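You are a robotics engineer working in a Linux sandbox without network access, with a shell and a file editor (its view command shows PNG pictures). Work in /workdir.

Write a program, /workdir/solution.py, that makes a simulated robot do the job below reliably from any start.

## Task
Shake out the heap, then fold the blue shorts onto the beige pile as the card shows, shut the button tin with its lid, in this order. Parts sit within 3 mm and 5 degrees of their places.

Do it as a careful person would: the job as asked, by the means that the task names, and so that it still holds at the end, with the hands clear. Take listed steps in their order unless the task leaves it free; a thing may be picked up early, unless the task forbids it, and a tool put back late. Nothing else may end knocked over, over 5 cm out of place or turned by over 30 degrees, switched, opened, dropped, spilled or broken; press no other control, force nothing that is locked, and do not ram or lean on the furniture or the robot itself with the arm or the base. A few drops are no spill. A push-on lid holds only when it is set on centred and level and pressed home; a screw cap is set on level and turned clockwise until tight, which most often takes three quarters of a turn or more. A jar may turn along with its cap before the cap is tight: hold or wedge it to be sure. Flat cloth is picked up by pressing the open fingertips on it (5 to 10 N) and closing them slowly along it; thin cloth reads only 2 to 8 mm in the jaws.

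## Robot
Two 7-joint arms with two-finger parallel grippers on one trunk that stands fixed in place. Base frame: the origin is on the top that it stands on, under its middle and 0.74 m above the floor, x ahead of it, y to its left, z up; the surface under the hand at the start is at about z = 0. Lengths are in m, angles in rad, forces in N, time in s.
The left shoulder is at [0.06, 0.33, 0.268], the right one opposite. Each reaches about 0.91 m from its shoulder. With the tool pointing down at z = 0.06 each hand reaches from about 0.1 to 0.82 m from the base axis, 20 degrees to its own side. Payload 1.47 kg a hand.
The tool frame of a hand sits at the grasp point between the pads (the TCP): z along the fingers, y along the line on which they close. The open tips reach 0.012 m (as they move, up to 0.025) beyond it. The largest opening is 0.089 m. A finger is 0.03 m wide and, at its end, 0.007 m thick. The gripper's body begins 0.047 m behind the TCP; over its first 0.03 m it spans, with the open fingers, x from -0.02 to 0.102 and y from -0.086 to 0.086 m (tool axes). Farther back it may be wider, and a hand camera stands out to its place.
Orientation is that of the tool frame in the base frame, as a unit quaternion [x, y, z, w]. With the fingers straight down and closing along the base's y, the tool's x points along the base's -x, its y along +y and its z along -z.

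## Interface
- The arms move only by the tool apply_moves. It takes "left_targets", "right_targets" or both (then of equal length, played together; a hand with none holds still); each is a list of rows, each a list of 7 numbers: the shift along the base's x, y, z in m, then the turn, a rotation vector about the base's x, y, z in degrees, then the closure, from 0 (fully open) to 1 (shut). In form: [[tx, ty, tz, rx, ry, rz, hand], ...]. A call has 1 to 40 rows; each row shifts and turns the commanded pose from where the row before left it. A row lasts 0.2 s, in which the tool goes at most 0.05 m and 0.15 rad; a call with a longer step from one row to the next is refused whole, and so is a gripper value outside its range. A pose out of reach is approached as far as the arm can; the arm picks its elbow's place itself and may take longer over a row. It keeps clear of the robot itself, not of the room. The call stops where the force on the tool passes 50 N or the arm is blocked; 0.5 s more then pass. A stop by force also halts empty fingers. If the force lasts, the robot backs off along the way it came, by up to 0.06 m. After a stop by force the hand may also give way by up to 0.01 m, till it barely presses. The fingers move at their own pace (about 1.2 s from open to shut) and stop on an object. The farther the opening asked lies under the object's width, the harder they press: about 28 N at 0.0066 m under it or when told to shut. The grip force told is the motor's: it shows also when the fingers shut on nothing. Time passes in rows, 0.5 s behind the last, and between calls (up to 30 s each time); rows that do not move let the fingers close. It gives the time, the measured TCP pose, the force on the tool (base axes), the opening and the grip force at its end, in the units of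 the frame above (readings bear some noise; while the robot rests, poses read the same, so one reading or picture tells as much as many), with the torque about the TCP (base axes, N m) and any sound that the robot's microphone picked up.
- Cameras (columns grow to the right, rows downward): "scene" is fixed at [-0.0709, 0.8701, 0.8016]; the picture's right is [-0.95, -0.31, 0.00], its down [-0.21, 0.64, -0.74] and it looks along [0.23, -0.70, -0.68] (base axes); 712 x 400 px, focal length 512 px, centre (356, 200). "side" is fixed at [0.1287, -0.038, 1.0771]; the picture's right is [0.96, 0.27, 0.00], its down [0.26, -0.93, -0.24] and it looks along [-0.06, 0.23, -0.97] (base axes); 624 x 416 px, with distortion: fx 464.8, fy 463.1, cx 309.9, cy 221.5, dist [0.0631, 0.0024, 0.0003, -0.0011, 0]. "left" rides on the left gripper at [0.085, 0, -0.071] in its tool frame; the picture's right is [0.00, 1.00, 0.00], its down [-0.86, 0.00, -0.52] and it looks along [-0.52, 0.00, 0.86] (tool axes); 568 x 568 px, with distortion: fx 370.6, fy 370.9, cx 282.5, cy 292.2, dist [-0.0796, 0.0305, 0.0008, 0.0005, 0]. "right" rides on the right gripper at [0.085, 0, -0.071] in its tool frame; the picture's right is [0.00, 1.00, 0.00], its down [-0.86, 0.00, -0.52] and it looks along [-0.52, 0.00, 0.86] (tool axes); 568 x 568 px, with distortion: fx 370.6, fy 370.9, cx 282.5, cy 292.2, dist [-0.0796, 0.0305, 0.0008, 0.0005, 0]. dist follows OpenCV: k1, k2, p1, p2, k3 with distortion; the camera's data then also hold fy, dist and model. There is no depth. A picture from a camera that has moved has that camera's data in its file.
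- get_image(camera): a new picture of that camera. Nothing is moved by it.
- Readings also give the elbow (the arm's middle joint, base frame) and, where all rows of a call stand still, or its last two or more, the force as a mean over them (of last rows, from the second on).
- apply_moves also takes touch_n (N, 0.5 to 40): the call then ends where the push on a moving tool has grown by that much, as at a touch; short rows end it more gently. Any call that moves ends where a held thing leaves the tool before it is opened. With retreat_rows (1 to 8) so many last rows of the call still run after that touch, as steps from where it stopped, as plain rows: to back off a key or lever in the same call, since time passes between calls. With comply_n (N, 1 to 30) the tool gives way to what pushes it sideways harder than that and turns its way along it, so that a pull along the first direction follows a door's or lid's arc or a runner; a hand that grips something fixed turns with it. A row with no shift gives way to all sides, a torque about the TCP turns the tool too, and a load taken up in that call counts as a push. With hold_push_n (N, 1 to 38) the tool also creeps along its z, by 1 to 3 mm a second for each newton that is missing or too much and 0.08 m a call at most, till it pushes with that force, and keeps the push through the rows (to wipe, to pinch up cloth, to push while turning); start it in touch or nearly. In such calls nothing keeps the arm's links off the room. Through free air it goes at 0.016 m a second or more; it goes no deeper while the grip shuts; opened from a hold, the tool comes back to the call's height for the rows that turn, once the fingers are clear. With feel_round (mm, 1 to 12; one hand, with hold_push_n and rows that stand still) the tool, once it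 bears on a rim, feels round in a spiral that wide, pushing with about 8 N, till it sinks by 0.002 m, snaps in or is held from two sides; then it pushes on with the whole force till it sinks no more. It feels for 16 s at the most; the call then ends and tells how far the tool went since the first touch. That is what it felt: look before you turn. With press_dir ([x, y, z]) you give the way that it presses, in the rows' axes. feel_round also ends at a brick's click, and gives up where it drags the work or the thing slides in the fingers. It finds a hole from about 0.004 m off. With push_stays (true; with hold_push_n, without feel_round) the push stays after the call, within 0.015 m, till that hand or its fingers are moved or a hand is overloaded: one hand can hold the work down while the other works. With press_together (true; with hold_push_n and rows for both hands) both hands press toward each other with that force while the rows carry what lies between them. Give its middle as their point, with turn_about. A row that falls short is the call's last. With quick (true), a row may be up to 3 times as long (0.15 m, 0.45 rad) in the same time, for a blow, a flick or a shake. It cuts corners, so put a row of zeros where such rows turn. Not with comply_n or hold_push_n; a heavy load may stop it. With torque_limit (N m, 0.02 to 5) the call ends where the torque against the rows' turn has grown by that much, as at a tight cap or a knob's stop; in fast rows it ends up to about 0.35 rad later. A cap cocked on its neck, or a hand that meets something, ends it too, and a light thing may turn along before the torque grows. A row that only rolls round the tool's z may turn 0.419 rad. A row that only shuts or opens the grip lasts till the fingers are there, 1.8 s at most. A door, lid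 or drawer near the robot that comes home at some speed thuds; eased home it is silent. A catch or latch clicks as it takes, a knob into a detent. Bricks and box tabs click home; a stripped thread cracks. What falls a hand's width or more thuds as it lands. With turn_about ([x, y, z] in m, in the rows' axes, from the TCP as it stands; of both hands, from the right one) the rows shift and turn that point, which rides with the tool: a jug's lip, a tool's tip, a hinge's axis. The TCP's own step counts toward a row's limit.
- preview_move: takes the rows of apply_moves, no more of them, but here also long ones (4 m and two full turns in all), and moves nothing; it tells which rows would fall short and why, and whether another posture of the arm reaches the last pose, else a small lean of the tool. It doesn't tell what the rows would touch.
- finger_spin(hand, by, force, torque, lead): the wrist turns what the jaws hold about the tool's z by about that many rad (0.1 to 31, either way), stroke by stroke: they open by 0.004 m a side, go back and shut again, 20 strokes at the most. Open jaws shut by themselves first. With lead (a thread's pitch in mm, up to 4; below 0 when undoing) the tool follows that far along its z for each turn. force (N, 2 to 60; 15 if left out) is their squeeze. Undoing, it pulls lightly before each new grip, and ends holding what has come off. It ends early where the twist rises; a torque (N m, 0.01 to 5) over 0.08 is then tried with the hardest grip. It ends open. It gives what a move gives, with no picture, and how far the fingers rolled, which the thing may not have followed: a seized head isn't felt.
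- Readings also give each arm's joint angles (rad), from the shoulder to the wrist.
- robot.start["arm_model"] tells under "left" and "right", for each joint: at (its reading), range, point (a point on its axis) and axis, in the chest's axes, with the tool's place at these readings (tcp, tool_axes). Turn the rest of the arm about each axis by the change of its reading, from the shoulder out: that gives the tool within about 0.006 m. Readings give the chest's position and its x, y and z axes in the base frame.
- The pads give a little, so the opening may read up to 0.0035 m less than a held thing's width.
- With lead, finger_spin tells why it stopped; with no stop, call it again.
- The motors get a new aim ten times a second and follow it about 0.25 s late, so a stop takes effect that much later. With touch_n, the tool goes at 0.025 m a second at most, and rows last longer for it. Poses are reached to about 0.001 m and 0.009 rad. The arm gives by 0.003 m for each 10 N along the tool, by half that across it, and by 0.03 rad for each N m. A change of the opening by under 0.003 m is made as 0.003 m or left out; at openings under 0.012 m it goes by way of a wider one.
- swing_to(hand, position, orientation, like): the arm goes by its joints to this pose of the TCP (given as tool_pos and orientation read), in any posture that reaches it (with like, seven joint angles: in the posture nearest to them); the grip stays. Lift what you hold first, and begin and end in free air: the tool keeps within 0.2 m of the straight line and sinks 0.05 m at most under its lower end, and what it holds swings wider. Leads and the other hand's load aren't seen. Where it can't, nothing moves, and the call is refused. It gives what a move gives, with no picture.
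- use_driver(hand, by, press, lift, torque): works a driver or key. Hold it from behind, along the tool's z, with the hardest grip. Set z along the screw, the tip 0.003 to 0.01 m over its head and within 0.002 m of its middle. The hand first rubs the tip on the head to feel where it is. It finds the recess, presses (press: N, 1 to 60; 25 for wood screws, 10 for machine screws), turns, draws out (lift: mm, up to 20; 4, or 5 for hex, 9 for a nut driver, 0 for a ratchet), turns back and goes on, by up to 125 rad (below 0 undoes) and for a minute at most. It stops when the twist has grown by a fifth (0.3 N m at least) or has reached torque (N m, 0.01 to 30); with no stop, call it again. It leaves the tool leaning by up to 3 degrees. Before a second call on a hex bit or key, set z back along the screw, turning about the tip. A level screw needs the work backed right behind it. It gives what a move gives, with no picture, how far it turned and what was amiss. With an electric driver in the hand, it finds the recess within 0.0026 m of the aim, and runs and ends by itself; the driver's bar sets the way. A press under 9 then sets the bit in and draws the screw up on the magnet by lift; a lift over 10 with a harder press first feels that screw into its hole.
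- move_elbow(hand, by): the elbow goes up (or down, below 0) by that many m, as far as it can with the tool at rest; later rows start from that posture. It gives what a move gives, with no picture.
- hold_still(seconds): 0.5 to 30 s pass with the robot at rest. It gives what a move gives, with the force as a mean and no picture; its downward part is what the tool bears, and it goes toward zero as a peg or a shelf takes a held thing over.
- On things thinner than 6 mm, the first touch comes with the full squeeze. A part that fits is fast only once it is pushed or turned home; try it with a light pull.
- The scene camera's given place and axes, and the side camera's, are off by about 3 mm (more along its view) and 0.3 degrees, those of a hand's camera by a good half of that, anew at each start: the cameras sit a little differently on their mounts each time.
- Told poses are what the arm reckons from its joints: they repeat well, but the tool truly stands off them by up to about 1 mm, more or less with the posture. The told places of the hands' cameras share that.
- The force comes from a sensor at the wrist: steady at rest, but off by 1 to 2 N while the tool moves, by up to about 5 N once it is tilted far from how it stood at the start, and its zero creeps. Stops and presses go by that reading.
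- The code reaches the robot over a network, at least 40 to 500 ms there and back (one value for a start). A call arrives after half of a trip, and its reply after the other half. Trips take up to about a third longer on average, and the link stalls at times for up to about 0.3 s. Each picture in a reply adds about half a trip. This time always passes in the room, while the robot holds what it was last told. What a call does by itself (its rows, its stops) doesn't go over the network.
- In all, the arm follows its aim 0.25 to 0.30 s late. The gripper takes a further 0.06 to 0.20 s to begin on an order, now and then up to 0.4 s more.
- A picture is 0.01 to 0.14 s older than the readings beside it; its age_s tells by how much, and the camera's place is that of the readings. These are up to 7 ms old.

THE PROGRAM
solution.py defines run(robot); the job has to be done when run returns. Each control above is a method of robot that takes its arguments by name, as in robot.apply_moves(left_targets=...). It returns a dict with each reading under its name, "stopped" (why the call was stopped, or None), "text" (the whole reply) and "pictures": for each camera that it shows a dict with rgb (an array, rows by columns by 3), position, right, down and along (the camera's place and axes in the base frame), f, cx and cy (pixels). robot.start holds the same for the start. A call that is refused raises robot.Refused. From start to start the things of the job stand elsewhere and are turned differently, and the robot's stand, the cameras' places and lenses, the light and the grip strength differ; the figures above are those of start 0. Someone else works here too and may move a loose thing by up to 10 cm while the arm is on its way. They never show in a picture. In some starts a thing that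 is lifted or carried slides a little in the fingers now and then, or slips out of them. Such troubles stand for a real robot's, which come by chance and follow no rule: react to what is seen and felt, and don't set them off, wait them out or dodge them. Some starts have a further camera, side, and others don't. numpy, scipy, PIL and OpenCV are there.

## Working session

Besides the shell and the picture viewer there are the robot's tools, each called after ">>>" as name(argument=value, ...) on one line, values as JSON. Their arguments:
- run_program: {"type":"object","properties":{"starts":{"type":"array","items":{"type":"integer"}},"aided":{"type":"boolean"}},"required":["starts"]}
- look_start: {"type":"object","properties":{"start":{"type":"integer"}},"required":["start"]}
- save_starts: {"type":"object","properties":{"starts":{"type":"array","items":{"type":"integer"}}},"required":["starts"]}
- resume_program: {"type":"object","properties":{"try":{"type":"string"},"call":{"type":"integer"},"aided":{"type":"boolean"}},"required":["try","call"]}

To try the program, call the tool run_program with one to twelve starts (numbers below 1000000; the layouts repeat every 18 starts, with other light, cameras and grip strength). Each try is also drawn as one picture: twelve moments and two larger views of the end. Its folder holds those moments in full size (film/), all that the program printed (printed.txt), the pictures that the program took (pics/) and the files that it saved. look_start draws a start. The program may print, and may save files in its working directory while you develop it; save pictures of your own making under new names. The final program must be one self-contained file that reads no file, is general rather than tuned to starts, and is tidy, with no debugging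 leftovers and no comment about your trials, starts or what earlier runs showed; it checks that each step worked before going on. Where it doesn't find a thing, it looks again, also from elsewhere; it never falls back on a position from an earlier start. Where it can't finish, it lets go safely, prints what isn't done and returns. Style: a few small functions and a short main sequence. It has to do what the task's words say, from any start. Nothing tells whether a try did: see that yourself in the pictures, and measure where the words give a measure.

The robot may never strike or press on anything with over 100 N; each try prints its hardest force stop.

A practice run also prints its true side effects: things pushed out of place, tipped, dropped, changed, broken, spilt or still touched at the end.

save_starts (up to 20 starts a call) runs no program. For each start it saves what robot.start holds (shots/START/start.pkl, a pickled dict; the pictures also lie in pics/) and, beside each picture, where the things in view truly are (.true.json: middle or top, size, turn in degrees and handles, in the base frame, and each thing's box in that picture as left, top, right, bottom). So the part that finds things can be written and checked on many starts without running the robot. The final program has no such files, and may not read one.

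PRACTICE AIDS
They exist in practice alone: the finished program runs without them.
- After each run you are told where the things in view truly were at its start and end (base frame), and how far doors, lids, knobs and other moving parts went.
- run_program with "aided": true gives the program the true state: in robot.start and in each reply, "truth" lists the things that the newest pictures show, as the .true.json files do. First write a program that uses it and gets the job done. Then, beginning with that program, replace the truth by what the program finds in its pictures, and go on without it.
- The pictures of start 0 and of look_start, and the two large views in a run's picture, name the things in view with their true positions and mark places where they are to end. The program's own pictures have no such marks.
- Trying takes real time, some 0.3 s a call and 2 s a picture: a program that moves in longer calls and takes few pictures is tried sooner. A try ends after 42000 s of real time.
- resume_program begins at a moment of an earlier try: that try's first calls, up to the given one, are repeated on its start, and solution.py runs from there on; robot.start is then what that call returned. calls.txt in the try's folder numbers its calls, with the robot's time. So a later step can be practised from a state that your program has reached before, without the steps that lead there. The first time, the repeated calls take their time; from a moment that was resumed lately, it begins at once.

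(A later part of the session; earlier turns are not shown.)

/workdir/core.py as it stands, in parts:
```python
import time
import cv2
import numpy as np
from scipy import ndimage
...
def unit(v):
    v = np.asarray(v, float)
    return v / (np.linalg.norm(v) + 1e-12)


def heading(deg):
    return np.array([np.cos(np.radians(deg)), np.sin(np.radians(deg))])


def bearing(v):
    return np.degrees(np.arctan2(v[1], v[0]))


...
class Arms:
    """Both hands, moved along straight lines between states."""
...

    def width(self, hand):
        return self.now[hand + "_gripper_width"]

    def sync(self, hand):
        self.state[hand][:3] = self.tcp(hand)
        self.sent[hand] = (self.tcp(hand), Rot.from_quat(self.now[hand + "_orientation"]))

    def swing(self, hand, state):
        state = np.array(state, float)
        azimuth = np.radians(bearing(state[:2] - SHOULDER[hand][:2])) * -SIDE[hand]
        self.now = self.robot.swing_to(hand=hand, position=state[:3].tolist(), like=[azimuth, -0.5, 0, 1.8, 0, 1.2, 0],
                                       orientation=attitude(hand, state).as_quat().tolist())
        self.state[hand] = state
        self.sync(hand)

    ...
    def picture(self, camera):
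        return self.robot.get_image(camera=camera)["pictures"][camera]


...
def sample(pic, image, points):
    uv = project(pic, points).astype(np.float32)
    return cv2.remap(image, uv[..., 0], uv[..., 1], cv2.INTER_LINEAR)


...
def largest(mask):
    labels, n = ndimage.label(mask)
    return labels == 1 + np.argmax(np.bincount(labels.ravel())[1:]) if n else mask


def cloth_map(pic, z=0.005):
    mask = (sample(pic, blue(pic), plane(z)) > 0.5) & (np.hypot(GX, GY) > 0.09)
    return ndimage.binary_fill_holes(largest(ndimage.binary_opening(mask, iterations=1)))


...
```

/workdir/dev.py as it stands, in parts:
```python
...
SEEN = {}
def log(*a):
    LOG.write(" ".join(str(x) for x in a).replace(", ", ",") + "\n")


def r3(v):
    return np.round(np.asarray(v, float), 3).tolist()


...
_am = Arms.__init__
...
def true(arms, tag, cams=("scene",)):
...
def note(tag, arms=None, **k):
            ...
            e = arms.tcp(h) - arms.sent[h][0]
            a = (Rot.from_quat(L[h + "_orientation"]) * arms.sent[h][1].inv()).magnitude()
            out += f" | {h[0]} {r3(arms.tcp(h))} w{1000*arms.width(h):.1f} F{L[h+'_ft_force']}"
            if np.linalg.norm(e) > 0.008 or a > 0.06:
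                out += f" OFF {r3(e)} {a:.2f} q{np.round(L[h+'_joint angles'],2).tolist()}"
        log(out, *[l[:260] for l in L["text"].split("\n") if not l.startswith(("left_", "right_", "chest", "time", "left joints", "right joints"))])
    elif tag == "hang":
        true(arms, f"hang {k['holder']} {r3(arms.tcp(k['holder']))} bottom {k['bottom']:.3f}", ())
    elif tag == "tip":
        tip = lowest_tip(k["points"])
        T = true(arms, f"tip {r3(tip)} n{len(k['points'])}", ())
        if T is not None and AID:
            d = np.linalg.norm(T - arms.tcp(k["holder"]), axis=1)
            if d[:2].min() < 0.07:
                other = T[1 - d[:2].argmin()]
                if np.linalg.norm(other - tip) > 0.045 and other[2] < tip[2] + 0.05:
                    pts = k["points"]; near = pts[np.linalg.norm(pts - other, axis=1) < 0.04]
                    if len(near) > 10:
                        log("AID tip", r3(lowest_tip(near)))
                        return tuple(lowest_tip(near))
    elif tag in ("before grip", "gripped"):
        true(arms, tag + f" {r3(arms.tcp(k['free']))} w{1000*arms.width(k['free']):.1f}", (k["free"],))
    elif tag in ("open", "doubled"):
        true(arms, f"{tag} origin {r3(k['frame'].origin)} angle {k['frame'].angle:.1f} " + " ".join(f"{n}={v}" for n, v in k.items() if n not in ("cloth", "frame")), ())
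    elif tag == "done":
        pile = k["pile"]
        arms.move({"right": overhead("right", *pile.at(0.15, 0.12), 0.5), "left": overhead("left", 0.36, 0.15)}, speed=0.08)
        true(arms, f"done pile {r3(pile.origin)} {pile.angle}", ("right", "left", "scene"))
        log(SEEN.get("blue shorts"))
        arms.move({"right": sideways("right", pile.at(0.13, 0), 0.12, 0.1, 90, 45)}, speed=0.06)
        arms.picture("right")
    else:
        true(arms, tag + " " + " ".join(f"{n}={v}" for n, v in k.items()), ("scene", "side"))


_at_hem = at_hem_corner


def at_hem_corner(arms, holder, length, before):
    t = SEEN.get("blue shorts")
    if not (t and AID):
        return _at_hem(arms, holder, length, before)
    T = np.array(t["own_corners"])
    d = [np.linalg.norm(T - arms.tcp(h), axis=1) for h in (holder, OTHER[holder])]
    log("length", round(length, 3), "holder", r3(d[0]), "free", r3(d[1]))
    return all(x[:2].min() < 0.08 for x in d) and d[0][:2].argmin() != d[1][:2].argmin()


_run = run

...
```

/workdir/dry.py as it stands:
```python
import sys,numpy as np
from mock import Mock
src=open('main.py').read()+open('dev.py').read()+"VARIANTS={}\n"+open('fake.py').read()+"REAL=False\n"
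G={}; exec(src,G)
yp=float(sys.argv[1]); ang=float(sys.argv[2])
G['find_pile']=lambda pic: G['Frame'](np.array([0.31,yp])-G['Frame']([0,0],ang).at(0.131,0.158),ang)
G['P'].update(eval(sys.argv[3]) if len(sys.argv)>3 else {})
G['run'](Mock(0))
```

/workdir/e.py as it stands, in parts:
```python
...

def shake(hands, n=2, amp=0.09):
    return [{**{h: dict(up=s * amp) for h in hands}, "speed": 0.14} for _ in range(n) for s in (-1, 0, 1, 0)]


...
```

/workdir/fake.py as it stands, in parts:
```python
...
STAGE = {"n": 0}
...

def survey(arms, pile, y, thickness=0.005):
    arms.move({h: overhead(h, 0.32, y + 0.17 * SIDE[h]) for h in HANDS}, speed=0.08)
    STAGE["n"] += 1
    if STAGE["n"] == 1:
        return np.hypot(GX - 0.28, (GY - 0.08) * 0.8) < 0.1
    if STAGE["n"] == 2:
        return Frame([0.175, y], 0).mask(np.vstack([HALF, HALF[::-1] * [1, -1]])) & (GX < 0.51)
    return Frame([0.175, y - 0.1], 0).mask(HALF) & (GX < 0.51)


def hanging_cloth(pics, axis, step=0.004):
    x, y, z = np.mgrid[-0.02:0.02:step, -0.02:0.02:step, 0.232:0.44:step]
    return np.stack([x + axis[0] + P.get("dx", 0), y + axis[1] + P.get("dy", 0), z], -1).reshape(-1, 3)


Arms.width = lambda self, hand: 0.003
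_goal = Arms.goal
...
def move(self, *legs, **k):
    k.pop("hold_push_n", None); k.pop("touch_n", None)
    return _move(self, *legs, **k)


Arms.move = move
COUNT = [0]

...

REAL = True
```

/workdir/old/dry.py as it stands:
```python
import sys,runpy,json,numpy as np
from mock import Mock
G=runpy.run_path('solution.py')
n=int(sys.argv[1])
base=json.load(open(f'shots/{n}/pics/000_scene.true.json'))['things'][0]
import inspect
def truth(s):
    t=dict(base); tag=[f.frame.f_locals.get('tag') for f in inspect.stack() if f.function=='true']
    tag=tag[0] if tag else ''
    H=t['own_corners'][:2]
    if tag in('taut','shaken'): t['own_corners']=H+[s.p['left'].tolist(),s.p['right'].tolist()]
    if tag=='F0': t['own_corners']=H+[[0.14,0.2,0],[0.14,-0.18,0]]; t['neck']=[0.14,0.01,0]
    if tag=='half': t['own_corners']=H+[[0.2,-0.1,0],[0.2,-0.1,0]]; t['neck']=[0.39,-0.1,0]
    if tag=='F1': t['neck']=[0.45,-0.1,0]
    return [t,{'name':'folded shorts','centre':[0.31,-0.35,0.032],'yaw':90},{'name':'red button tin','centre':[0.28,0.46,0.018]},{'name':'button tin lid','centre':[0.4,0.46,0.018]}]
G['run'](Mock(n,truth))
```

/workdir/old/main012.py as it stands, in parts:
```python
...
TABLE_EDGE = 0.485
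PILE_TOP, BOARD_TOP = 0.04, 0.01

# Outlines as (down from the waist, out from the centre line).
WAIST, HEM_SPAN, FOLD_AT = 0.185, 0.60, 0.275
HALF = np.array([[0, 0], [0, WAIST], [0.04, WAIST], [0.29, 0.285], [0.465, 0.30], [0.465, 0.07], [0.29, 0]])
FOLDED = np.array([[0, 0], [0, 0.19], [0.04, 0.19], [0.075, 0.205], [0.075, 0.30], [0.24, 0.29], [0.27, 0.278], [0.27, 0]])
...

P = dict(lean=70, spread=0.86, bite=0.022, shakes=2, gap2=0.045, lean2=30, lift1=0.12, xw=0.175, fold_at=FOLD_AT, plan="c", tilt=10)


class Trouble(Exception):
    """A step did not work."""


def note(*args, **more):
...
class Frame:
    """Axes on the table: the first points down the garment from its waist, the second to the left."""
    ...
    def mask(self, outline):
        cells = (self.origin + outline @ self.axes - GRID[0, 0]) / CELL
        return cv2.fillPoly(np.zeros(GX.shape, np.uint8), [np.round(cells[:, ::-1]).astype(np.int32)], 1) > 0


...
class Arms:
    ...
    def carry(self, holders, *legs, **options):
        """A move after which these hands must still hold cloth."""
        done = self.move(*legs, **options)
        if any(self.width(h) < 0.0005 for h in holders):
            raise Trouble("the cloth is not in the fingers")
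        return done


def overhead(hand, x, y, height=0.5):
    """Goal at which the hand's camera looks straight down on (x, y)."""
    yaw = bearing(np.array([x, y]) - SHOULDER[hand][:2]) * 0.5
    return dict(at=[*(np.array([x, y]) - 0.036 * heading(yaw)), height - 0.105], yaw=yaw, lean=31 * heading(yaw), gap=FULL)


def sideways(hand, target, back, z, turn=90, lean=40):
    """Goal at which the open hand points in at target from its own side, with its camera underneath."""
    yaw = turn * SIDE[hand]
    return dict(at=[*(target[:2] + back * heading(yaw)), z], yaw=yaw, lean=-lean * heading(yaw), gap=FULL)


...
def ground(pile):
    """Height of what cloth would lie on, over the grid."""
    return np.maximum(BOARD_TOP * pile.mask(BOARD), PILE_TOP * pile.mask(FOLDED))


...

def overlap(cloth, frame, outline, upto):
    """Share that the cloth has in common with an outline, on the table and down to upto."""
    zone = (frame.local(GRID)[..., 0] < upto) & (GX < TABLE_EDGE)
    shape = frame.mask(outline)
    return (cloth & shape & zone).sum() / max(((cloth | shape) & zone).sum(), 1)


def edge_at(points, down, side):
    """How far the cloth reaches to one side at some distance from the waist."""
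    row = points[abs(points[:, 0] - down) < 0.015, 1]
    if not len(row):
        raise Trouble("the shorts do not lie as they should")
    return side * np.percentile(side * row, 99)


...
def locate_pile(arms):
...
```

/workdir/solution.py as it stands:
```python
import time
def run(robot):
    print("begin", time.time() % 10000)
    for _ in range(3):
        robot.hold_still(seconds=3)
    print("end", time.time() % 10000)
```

```bash
cd /workdir; python3 - <<'E'
s=open('main.py').read()
def cut(a,b,new):
    global s
    i=s.index(a); j=s.index(b,i) if b else len(s); s=s[:i]+new+s[j:]

s=s.replace('import cv2\n','from collections import namedtuple\n\nimport cv2\n',1)
s=s.replace("PILE_TOP, BOARD_TOP = 0.04, 0.01\n","PILE_TOP, BOARD_TOP = 0.04, 0.01\nHANG_AT, HANG_TOP = np.array([0.35, 0.05]), 0.84\nVIEW_TURNS = (100, 75, 50)\n")
s=s.replace("WAIST, HEM_SPAN, FOLD_AT = 0.185, 0.60, 0.275\nHALF = np.array([[0, 0], [0, WAIST], [0.04, WAIST], [0.29, 0.285], [0.465, 0.30], [0.465, 0.07], [0.29, 0]])",
 "HALF = np.array([[0, 0], [0, 0.185], [0.04, 0.185], [0.15, 0.228], [0.28, 0.258], [0.465, 0.29], [0.465, 0.07], [0.28, 0]])")
cut("P = dict(","\n\n\nclass Trouble","""P = dict(spread=(0.86, 0.86), late=0, first=False, lift1=0.16, brush=0.03, left=["S1"], right="S1", hold=50, swing=True)
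GRIPS = dict(S1=dict(bite=0.04, gap=0.052, leans=(8, 25), force=7), S2=dict(bite=0.04, gap=0.055, leans=(15, 15), force=7),
             S3=dict(bite=0.035, gap=0.05, leans=(5, 10), force=10), S4=dict(bite=0.05, gap=0.065, leans=(8, 25), force=7),
             X0=dict(bite=0.02, gap=0.05, leans=(0, 0), force=7), X1=dict(bite=0.022, gap=0.08, leans=(0, 0), force=10),
             X2=dict(bite=0.012, gap=0.055, leans=(15, 15), force=8))

# Fingertips close at a place; they start shifted from it and lean first one way, then another.
Grip = namedtuple("Grip", "at yaw gap shift leans", defaults=(np.zeros(2), np.zeros((2, 2))))""")
s=s.replace('''    def width(self, hand):
        return self.now[hand + "_gripper_width"]
''','''    def width(self, hand):
        return self.now[hand + "_gripper_width"]

    def holds(self, hand):
        return self.state[hand][6] == 0 and self.width(hand) > 0.0005
''')
s=s.replace("if any(self.width(h) < 0.0005 for h in holders):","if not all(self.holds(h) for h in holders):")
s=s.replace('''def shake(hands,''','''def viewpoint(hand, turn=VIEW_TURNS[0]):
    return sideways(hand, HANG_AT, 0.22, 0.14, turn, 50)


def tips_at(place, z, lean=(0, 0), **more):
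    """Goal that has the ends of the fingers at this place and height."""
    tilt = np.radians(np.linalg.norm(lean))
    return dict(at=[*(place - TIPS * np.sin(tilt) * unit(lean)), z + TIPS * np.cos(tilt)], lean=lean, **more)


def shake(hands,''')
cut("def hanging_cloth(","def overlap(",'''def lower_edge(pic, empty):
    """Height below which the camera sees no hanging cloth, over the grid; empty is the same view without it."""
    eye = np.asarray(pic["position"])
    bearings = bearing(HANG_AT - eye[:2]) + np.arange(-28, 28, 0.25)
    slopes = np.arange(0.03, -0.5, -0.004)
    rays = np.stack(np.broadcast_arrays(*heading(bearings), slopes[:, None]), -1)
    now, before = (np.log(sample(pic, cv2.GaussianBlur(p["rgb"].astype(np.float32), (0, 0), 1.2), eye + rays) + 8) for p in (pic, empty))
    change = now - before
    change -= np.median(change[-30:], axis=(0, 1))
    cloth = (change[..., 2] - change[..., 0] > 0.3) | (change[..., 0] < -0.65)
    cloth = largest(ndimage.binary_opening(cloth, iterations=2))
    edge = np.where(cloth, slopes[:, None], 0.5).min(0) if cloth.sum() > 150 else np.full(len(bearings), 0.5)
    towards = (np.degrees(np.arctan2(GY - eye[1], GX - eye[0])) - bearings[0] + 90) % 360 - 90 + bearings[0]
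    return eye[2] + np.linalg.norm(GRID - eye[:2], axis=2) * np.interp(towards, bearings, edge, 0.5, 0.5)


def lowest_tip(pics, empties):
    """The lowest end of the hanging cloth, from views round it."""
    bottom = ndimage.gaussian_filter(np.max([lower_edge(*pair) for pair in zip(pics, empties)], axis=0), 1.5)
    bottom[np.linalg.norm(GRID - HANG_AT, axis=2) > 0.15] = 1
    low = np.unravel_index(bottom.argmin(), bottom.shape)
    eye = np.asarray(pics[1]["position"])
    slope = (bottom - eye[2]) / (np.linalg.norm(GRID - eye[:2], axis=2) + 1e-3)
    labels = ndimage.label((slope < slope[low] + 0.025) & (np.linalg.norm(GRID - GRID[low], axis=2) < 0.05))[0]
    lobe = labels == labels[low]
    return np.array([*GRID[lobe].mean(0), np.percentile(bottom[lobe], 25)])


''')
cut("def survey(",None,'''def survey(arms, pile, y, thickness=0.005, hands=HANDS):
    """Map of the shorts from the hands, held over the table beside y, or from one hand over it."""
    arms.move({h: overhead(h, 0.32, y + 0.17 * SIDE[h]) if len(hands) > 1 else overhead(h, 0.25, y, 0.56) for h in hands}, speed=0.08)
    cloth = cloth_map([arms.picture(h) for h in hands], pile, thickness)
    if cloth.sum() * CELL ** 2 < 0.01:
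        raise Trouble("the shorts are not seen")
    return cloth


def pinch(arms, pile, grips, thickness=0.006, force=6):
    """Press the open fingertips on the cloth and close them along it."""
    floor = ground(pile)
    under = {h: floor[np.linalg.norm(GRID - g.at - g.shift, axis=2) < 0.025 + g.gap / 2] for h, g in grips.items()}
    z = {h: under[h].max() + thickness + 0.004 for h in grips}
    sink = max(z[h] - under[h].min() for h in grips)
    arms.move({**{h: tips_at(g.at + g.shift, z[h] + 0.08, g.leans[0], yaw=g.yaw, gap=g.gap) for h, g in grips.items()}, "speed": 0.08},
              {h: dict(up=-0.08) for h in grips})
    still = {h: {} for h in grips}
    arms.carry(grips, {**still, "rows": int(sink / 0.0032) + 1},
               {**{h: tips_at(g.at, z[h], g.leans[1], gap=0.0) for h, g in grips.items()}, "rows": 6}, still, hold_push_n=force)


def take_heap(arms, pile):
    """Pinch the shorts at a tip of their outline; tells which hand has them."""
    cloth = survey(arms, pile, 0.03, 0.02)
    points = GRID[cloth & (GX > 0.15) & (GX < TABLE_EDGE - 0.02)]
    middle = points.mean(0)
    tip = points[np.argmax(np.linalg.norm(points - middle, axis=1))]
    inward = unit(points[np.linalg.norm(points - tip, axis=1) < 0.07].mean(0) - tip)
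    spot = tip + 0.025 * inward
    hand = "left" if spot[1] > 0 else "right"
    if np.linalg.norm(spot - SHOULDER[hand][:2]) < 0.22:
        hand = OTHER[hand]
    arms.move({OTHER[hand]: overhead(OTHER[hand], 0.36, 0.42 * -SIDE[hand])}, speed=0.08)
    pinch(arms, pile, {hand: Grip(spot, (bearing(inward) + 90) % 180 - 90, 0.055)}, thickness=0.02)
    arms.carry([hand], {hand: dict(up=0.12)})
    return hand


def views(arms, hand, turns):
    pics = []
    for turn in turns:
        if pics:
            arms.move({hand: viewpoint(hand, turn)}, speed=0.08)
        pics.append(arms.picture(hand))
    return pics


def find_lowest(arms, holder, length):
    """Shake the shorts by one hand, calm them on the table and find their lowest tip just above it."""
    free = OTHER[holder]
    level = dict(at=[*HANG_AT, HANG_TOP], yaw=60 * SIDE[holder], lean=85 * unit(HANG_AT - SHOULDER[holder][:2]))
    arms.carry([holder], {holder: level, free: viewpoint(free), "speed": 0.07}, *shake([holder], 2))
    empties = views(arms, free, VIEW_TURNS)[::-1]
    arms.carry([holder], {holder: dict(z=length - 0.1), "speed": 0.08}, {"rows": 2}, {holder: dict(z=length + 0.06), "speed": 0.03})
    for _ in range(8):
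        bottom = lower_edge(arms.picture(free), empties[0])[abs(np.linalg.norm(GRID - arms.tcp(free)[:2], axis=2) - 0.22) < CELL].min()
        note("hang", arms=arms, holder=holder, bottom=bottom)
        if 0.03 < bottom < 0.085:
            return lowest_tip(views(arms, free, VIEW_TURNS[::-1]), empties)
        step = 0.06 - np.clip(bottom, 0, 0.13)
        arms.carry([holder], {holder: dict(z=np.clip(arms.tcp(holder)[2] + step, 0.25, HANG_TOP)), "speed": 0.03})
    raise Trouble("the hanging shorts are not seen")


def take_lowest(arms, holder, length):
    """Grip the lowest tip with the free hand; tells how far it hung below the other."""
    free = OTHER[holder]
    for _ in range(3):
        tip = find_lowest(arms, holder, length)
        tip = note("tip", arms=arms, holder=holder, tip=tip) or tip
        length = arms.tcp(holder)[2] - tip[2]

        def jaws(back, z):
            return {**sideways(free, np.array(tip), back, z, 90, 70), "gap": 0.07}

        arms.carry([holder], {holder: dict(z=length + 0.155), free: jaws(0.14, 0.145), "speed": 0.03}, {free: jaws(0.0, 0.135)},
                   {free: jaws(0.0, 0.177), "speed": 0.025})
        note("before grip", arms=arms, free=free)
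        arms.carry([holder], {free: dict(gap=0.0)})
        note("gripped", arms=arms, free=free)
        if arms.holds(free):
            return np.linalg.norm(arms.tcp(holder) - arms.tcp(free))
        arms.move({free: dict(gap=FULL)}, {free: viewpoint(free)})
    raise Trouble("the lowest tip was missed")


def hand_over(arms, giver, length):
    """Bring the lower hand up, and open the other once it is below."""
    taker, apart = OTHER[giver], max(0.22, 0.5 * length)

    def pair(z_giver, z_taker):
        return {h: dict(at=[HANG_AT[0], HANG_AT[1] + SIDE[h] * apart / 2, z], yaw=90 * SIDE[h], lean=[0, -35 * SIDE[h]])
                for h, z in ((giver, z_giver), (taker, z_taker))}

    arms.carry([taker], pair(0.5, 0.5), pair(0.35, 0.35 + 0.6 * length), {giver: dict(gap=FULL)},
               {giver: sideways(giver, HANG_AT, 0.26, 0.3)}, speed=0.07)
    return taker


def lay_open(arms, y, length):
    """Shake the shorts by both hands, swing their lower edge in and draw them out on the table."""

    def pair(x, z, share=0.0, **more):
        half = length * np.interp(share, [0, 1], P["spread"]) / 2
        return {**{h: dict(at=[x, y + SIDE[h] * half, z], yaw=90 * SIDE[h], lean=[0, 0]) for h in HANDS}, **more}

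    arms.carry(HANDS, pair(0.33, 0.62, speed=0.07), *shake(HANDS, 3))
    note("spread", arms=arms)
    arms.carry(HANDS, pair(0.18, 0.535, rows=4), pair(0.18, 0.495, rows=1 + P["late"]), pair(0.19, 0.455), pair(0.22, 0.42),
               pair(0.38, 0.29, 0.5), pair(0.54, 0.15, 1), pair(0.605, 0.07, 1), speed=0.05)
    note("laid held", arms=arms)


def open_shorts(cloth):
    """Frame of the shorts if they lie open."""
    points = GRID[cloth]
    right, left = (points[np.argmax(points @ [-1, 0.75 * side])] for side in (-1, 1))
    shorts = Frame((left + right) / 2, bearing(left - right) - 90)
    fit = overlap(cloth, shorts, np.vstack([HALF, HALF[::-1] * [1, -1]]), 0.26)
    good = fit > 0.85 and abs(shorts.angle) < 15
    good = note("open", cloth=cloth, frame=shorts, fit=fit, waist=np.linalg.norm(left - right), good=good) or good
    return shorts if good else None


def shake_out(arms, pile, y, holder):
    """Go from lowest tip to lowest tip until the hands have both outer hem corners and the shorts come to lie open."""
    length, ready = 0.56, P["first"]
    for _ in range(12):
        length = take_lowest(arms, holder, length)
        if not (ready and length > 0.6):
            holder, length, ready = hand_over(arms, holder, length), 0.68, True
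            continue
        lay_open(arms, y, length)
        free, holder = holder, OTHER[holder]
        arms.move({free: dict(gap=FULL)}, {free: dict(up=0.2), "speed": 0.07})
        if open_shorts(survey(arms, pile, y, hands=[free])):
            arms.move({holder: dict(gap=FULL)}, {holder: dict(up=0.2), "speed": 0.07})
            return
        note("again", arms=arms)
        arms.carry([holder], {free: sideways(free, HANG_AT, 0.26, 0.3), holder: dict(at=[0.5, y + 0.2 * SIDE[holder], 0.3])}, speed=0.07)
        length, ready = 0.68, False
    raise Trouble("the shorts do not come open")


def fold_legs(arms, pile, y):
    """Lay the right half on the left one, by its waist corner and its hip."""
    cloth = survey(arms, pile, y)
    shorts = open_shorts(cloth)
    if not shorts:
        raise Trouble("the shorts do not lie open")
    local = shorts.local(GRID[cloth])
    downs = {"right": min(0.255, TABLE_EDGE - 0.03 - shorts.at(0, -0.27)[0]), "left": 0.025}
    edges = {h: (edge_at(local, down, -1), edge_at(local, down, 1)) for h, down in downs.items()}
    grips = {h: Grip(shorts.at(downs[h], edges[h][0] + 0.008), shorts.angle, 0.04) for h in downs}
    for h, grip in grips.items():
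        arms.swing(h, [*grip.at, 0.14], grip.yaw, [0, 0], FULL)
    pinch(arms, pile, grips)

    def swept(turn, rise=0.0, out=0.0):
        legs = {}
        for h, (source, target) in edges.items():
            middle, radius = (source + target) / 2, (target - source) / 2 - 0.025
            z = TIPS + 0.02 + PILE_TOP * (1 - turn / 180) + P["lift1"] * np.sin(np.radians(turn)) + rise
            legs[h] = dict(at=[*shorts.at(downs[h], middle - radius * np.cos(np.radians(turn)) + out), z],
                           lean=[0, -25 * SIDE[h] * min(turn / 90, 1)])
        return legs

    arms.carry(HANDS, *[swept(turn) for turn in (25, 55, 90, 125, 155, 180)])
    note("leg held", arms=arms)
    arms.move({h: dict(gap=0.04) for h in HANDS}, {**swept(180, 0.015, P["brush"]), "speed": 0.02}, swept(180, 0.09, P["brush"] + 0.02))
    arms.move({"right": dict(at=[0.45, y - 0.1, 0.25]), "speed": 0.08})


def doubled_shorts(cloth):
    """Frame of the doubled shorts, with the origin at the waist end of their fold."""
    points = GRID[cloth]
    corner = points[np.argmax(points @ [-1, -1])]
    rough = Frame(corner, 0).local(points)
    downs = np.arange(0.04, 0.23, 0.02)
    slope, offset = np.polyfit(downs, [edge_at(rough, down, -1) for down in downs], 1)
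    shorts = Frame(corner + [0, offset], np.degrees(np.arctan(slope)))
    local = shorts.local(points)
    shorts = Frame(shorts.at(np.percentile(local[(local[:, 1] > 0.02) & (local[:, 1] < 0.17), 0], 1), 0), shorts.angle)
    fit = overlap(cloth, shorts, HALF, 0.26)
    note("doubled", cloth=cloth, frame=shorts, fit=fit)
    if fit < 0.75:
        raise Trouble("the legs do not lie on each other")
    return shorts


def edge_grip(shorts, local, hand, kind):
    g, inward = GRIPS[kind], -SIDE[hand] * shorts.axes[1]
    scoop = kind[0] == "S"
    down = min(0.245 if scoop else 0.262, TABLE_EDGE - (0.01 if scoop else g["gap"] / 2) - max(shorts.at(0, 0)[0], shorts.at(0, 0.26)[0]))
    out = edge_at(local, down, SIDE[hand]) - SIDE[hand] * g["bite"]
    return Grip(shorts.at(down, out), shorts.angle + (0 if scoop else 90 * SIDE[hand]), g["gap"], -inward * g["gap"] / 2 * scoop,
                np.outer(g["leans"], inward))


def fold_onto_pile(arms, pile, y):
    """Lift the doubled shorts by their fold line and draw them out on the pile, waistband on top."""
    cloth = survey(arms, pile, y + 0.1)
    shorts = doubled_shorts(cloth)
    local = shorts.local(GRID[cloth])
    kinds = {"right": P["right"]}
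    for n, kinds["left"] in enumerate(P["left"]):
        grips = {h: edge_grip(shorts, local, h, kinds[h]) for h in HANDS}
        pinch(arms, pile, {h: grips[h] for h in (["left"] if n else HANDS)}, thickness=0.01, force=GRIPS[kinds["left"]]["force"])
        if note("scooped", arms=arms, kinds=kinds, grips=grips):
            break
    spots = {h: shorts.local(g.at) for h, g in grips.items()}
    scoop = {h: kinds[h][0] == "S" for h in HANDS}
    ends = {h: spots[h][0] - (0 if scoop[h] else grips[h].gap / 2 - 0.005) for h in HANDS}
    wider = 0.0

    def pair(frame, back, z, lean=0.0, extra=0.0, apart=0.0, **more):
        return {**{h: tips_at(frame.at(ends[h] - back, spots[h][1] + (wider + extra) * (h == "left") + SIDE[h] * apart * scoop[h]), z,
                              -SIDE[h] * P["hold"] * frame.axes[1] if scoop[h] else -lean * frame.axes[0],
                              yaw=frame.angle + grips[h].yaw - shorts.angle) for h in HANDS}, **more}

    arms.carry(HANDS, pair(shorts, 0.03, 0.18), pair(shorts, 0.08, 0.38))
    before = arms.tcp("left")
    arms.carry(HANDS, pair(shorts, 0.08, 0.38, extra=0.05), touch_n=3)
    wider = (arms.tcp("left") - before)[:2] @ shorts.axes[1] - 0.006
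    note("stretched", arms=arms, wider=wider, spots=spots)
    target, reach = Frame(pile.at(0, 0.005), pile.angle), np.mean(list(ends.values()))

    def over(down, height, **more):
        return pair(target, reach - down, PILE_TOP + height, 30, **more)

    arms.carry(HANDS, pair(shorts, 0.08, 0.38), *shake(HANDS, 2, 0.06), over(0.1, reach + 0.08, speed=0.05), {"rows": 2})
    note("over pile", arms=arms)
    start = [over(0.03, reach + 0.04, rows=2), over(0.03, reach + 0.01), over(0.04, reach - 0.035)] if P["swing"] else \\
        [over(-0.03, reach + 0.03, rows=5), {"rows": 2}, over(0.03, reach - 0.035)]
    arms.carry(HANDS, *start, over(reach - 0.04, 0.07, speed=0.03), over(reach, 0.028, speed=0.02), speed=0.05)
    note("on pile", arms=arms)
    arms.move({h: dict(gap=0.025 if scoop[h] else 0.05) for h in HANDS}, over(reach + 0.005, 0.045, apart=0.05, speed=0.02),
              over(reach + 0.03, 0.16, apart=0.07))
    note("done", arms=arms, pile=pile)


def regain(arms, pile):
    """Get the shorts into one hand, from wherever they are; tells which."""
    holders = [h for h in HANDS if arms.holds(h)]
    if len(holders) == 2:
        return hand_over(arms, min(HANDS, key=lambda h: arms.tcp(h)[2]), 0.2)
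    arms.move({h: dict(gap=FULL) for h in HANDS if h not in holders}, {h: dict(z=max(arms.tcp(h)[2], 0.25)) for h in HANDS})
    return holders[0] if holders else take_heap(arms, pile)


def run(robot):
    arms = Arms(robot)
    arms.swing("right", **overhead("right", 0.36, -0.36, 0.465))
    arms.swing("left", **overhead("left", 0.32, 0.2))
    pile = locate_pile(arms)
    y = pile.at(0.135, 0.46)[1]
    for _ in range(3):
        try:
            shake_out(arms, pile, y, regain(arms, pile))
            fold_legs(arms, pile, y)
            fold_onto_pile(arms, pile, y)
            return
        except Trouble as trouble:
            note("trouble", arms=arms, what=trouble)
''')
open('main.py','w').write(s)

d=open('dev.py').read()
def cutd(a,b,new):
    global d
    i=d.index(a); j=d.index(b,i); d=d[:i]+new+d[j:]
cutd('    elif tag == "tip":','    elif tag in ("before grip"','''    elif tag == "tip":
        tip = k["tip"]
        T = true(arms, f"tip {r3(tip)}", ())
        if T is not None and AID:
            d = np.linalg.norm(T - arms.tcp(k["holder"]), axis=1)
            want = T[1 - d[:2].argmin()] if d[:2].min() < 0.07 else T[T[:, 2].argmin()]
            if np.linalg.norm(want - tip) > 0.045 and want[2] < 0.14:
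                log("AID tip", r3(want))
                return tuple(want - [0, 0, 0.012])
''')
cutd('    elif tag in ("open", "doubled"):','    elif tag == "done":','''    elif tag in ("open", "doubled"):
        T = true(ARMS[0], f"{tag} origin {r3(k['frame'].origin)} angle {k['frame'].angle:.1f} " + " ".join(f"{n}={v}" for n, v in k.items() if n not in ("cloth", "frame")), ())
        if tag == "open" and T is not None:
            SEEN["bottom"] = 0 if T[3, 1] > T[2, 1] else 1
            SEEN["before"] = None
            return AID and T[:2, 0].min() > 0.45 and T[2:, 0].max() < 0.3
        SEEN["before"] = T
    elif tag == "scooped":
        kind, g = k["kinds"]["left"], k["grips"]["left"]
        if not AID or SEEN.get("before") is None:
            return True
        arms.move({"left": dict(up=0.09)})
        T = true(arms, f"scooped {k['kinds']} at {r3(g.at)} w{1000*arms.width('left'):.1f}", ("left", "scene"))
        i = SEEN["bottom"]
        moved = np.linalg.norm(T - SEEN["before"], axis=1)
        held = moved[i] > 0.03
        log("HELD" if held else "MISSED", kind, "bottom H", r3(moved[i]), "top H", r3(moved[1 - i]))
        if held or kind == P["left"][-1]:
            return True
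        arms.move({"left": dict(up=-0.075)}, {"left": dict(gap=0.04)}, {"left": dict(at=g.at + [0, 0.03], up=0.015), "speed": 0.02}, {"left": dict(up=0.08)})
        SEEN["before"] = true(arms, "put back", ("left",))
    elif tag in ("trouble", "again"):
        true(arms, f"{tag} {k.get('what')}")
        if arms.now["time"] > CAP:
            raise SystemError("out of practice time")
''')
cutd('_at_hem = at_hem_corner','_run = run','''ARMS, CAP = [], 110


def _init(self, robot):
    _am(self, robot)
    ARMS.append(self)


Arms.__init__ = _init
''')
open('dev.py','w').write(d)

f=open('fake.py').read()
f=f[:f.index('def survey')]+'''def survey(arms, pile, y, thickness=0.005, hands=HANDS):
    arms.move({h: overhead(h, 0.32, y + 0.17 * SIDE[h]) if len(hands) > 1 else overhead(h, 0.25, y, 0.56) for h in hands}, speed=0.08)
    STAGE["n"] += 1
    if STAGE["n"] == 1:
        return np.hypot(GX - 0.28, (GY - 0.08) * 0.8) < 0.1
    if STAGE["n"] == 2 and P.get("fail"):
        P["fail"] = 0; STAGE["n"] = 1
        return np.hypot(GX - 0.28, (GY - 0.08) * 0.8) < 0.1
    if STAGE["n"] in (2, 3):
        return Frame([0.185, y], 0).mask(np.vstack([HALF, HALF[::-1] * [1, -1]])) & (GX < 0.51)
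    return Frame([0.185, y - 0.1], 0).mask(HALF) & (GX < 0.51)


def lower_edge(pic, empty):
    return np.full(GX.shape, 0.06)


def lowest_tip(pics, empties):
    return np.array([HANG_AT[0] + P.get("dx", 0), HANG_AT[1] + P.get("dy", 0), 0.055])


AID = False
CAP = 999
'''+f[f.index('Arms.width'):f.index('COUNT = [0]')]+'REAL = True\n'
open('fake.py','w').write(f)
E
python3 dry.py -0.31 0 && grep -E "REACH|CLOSE|Trace|Error|trouble" log.txt | cut -c1-260 | head -30; tail -3 log.txt | cut -c1-200
```

```text
finished
#82 done pile [0.179,-0.468] 0.0
None
  #83 t131.1 r7 | r [0.309,-0.588,0.1] w3.0 F[0,0,0] 
```

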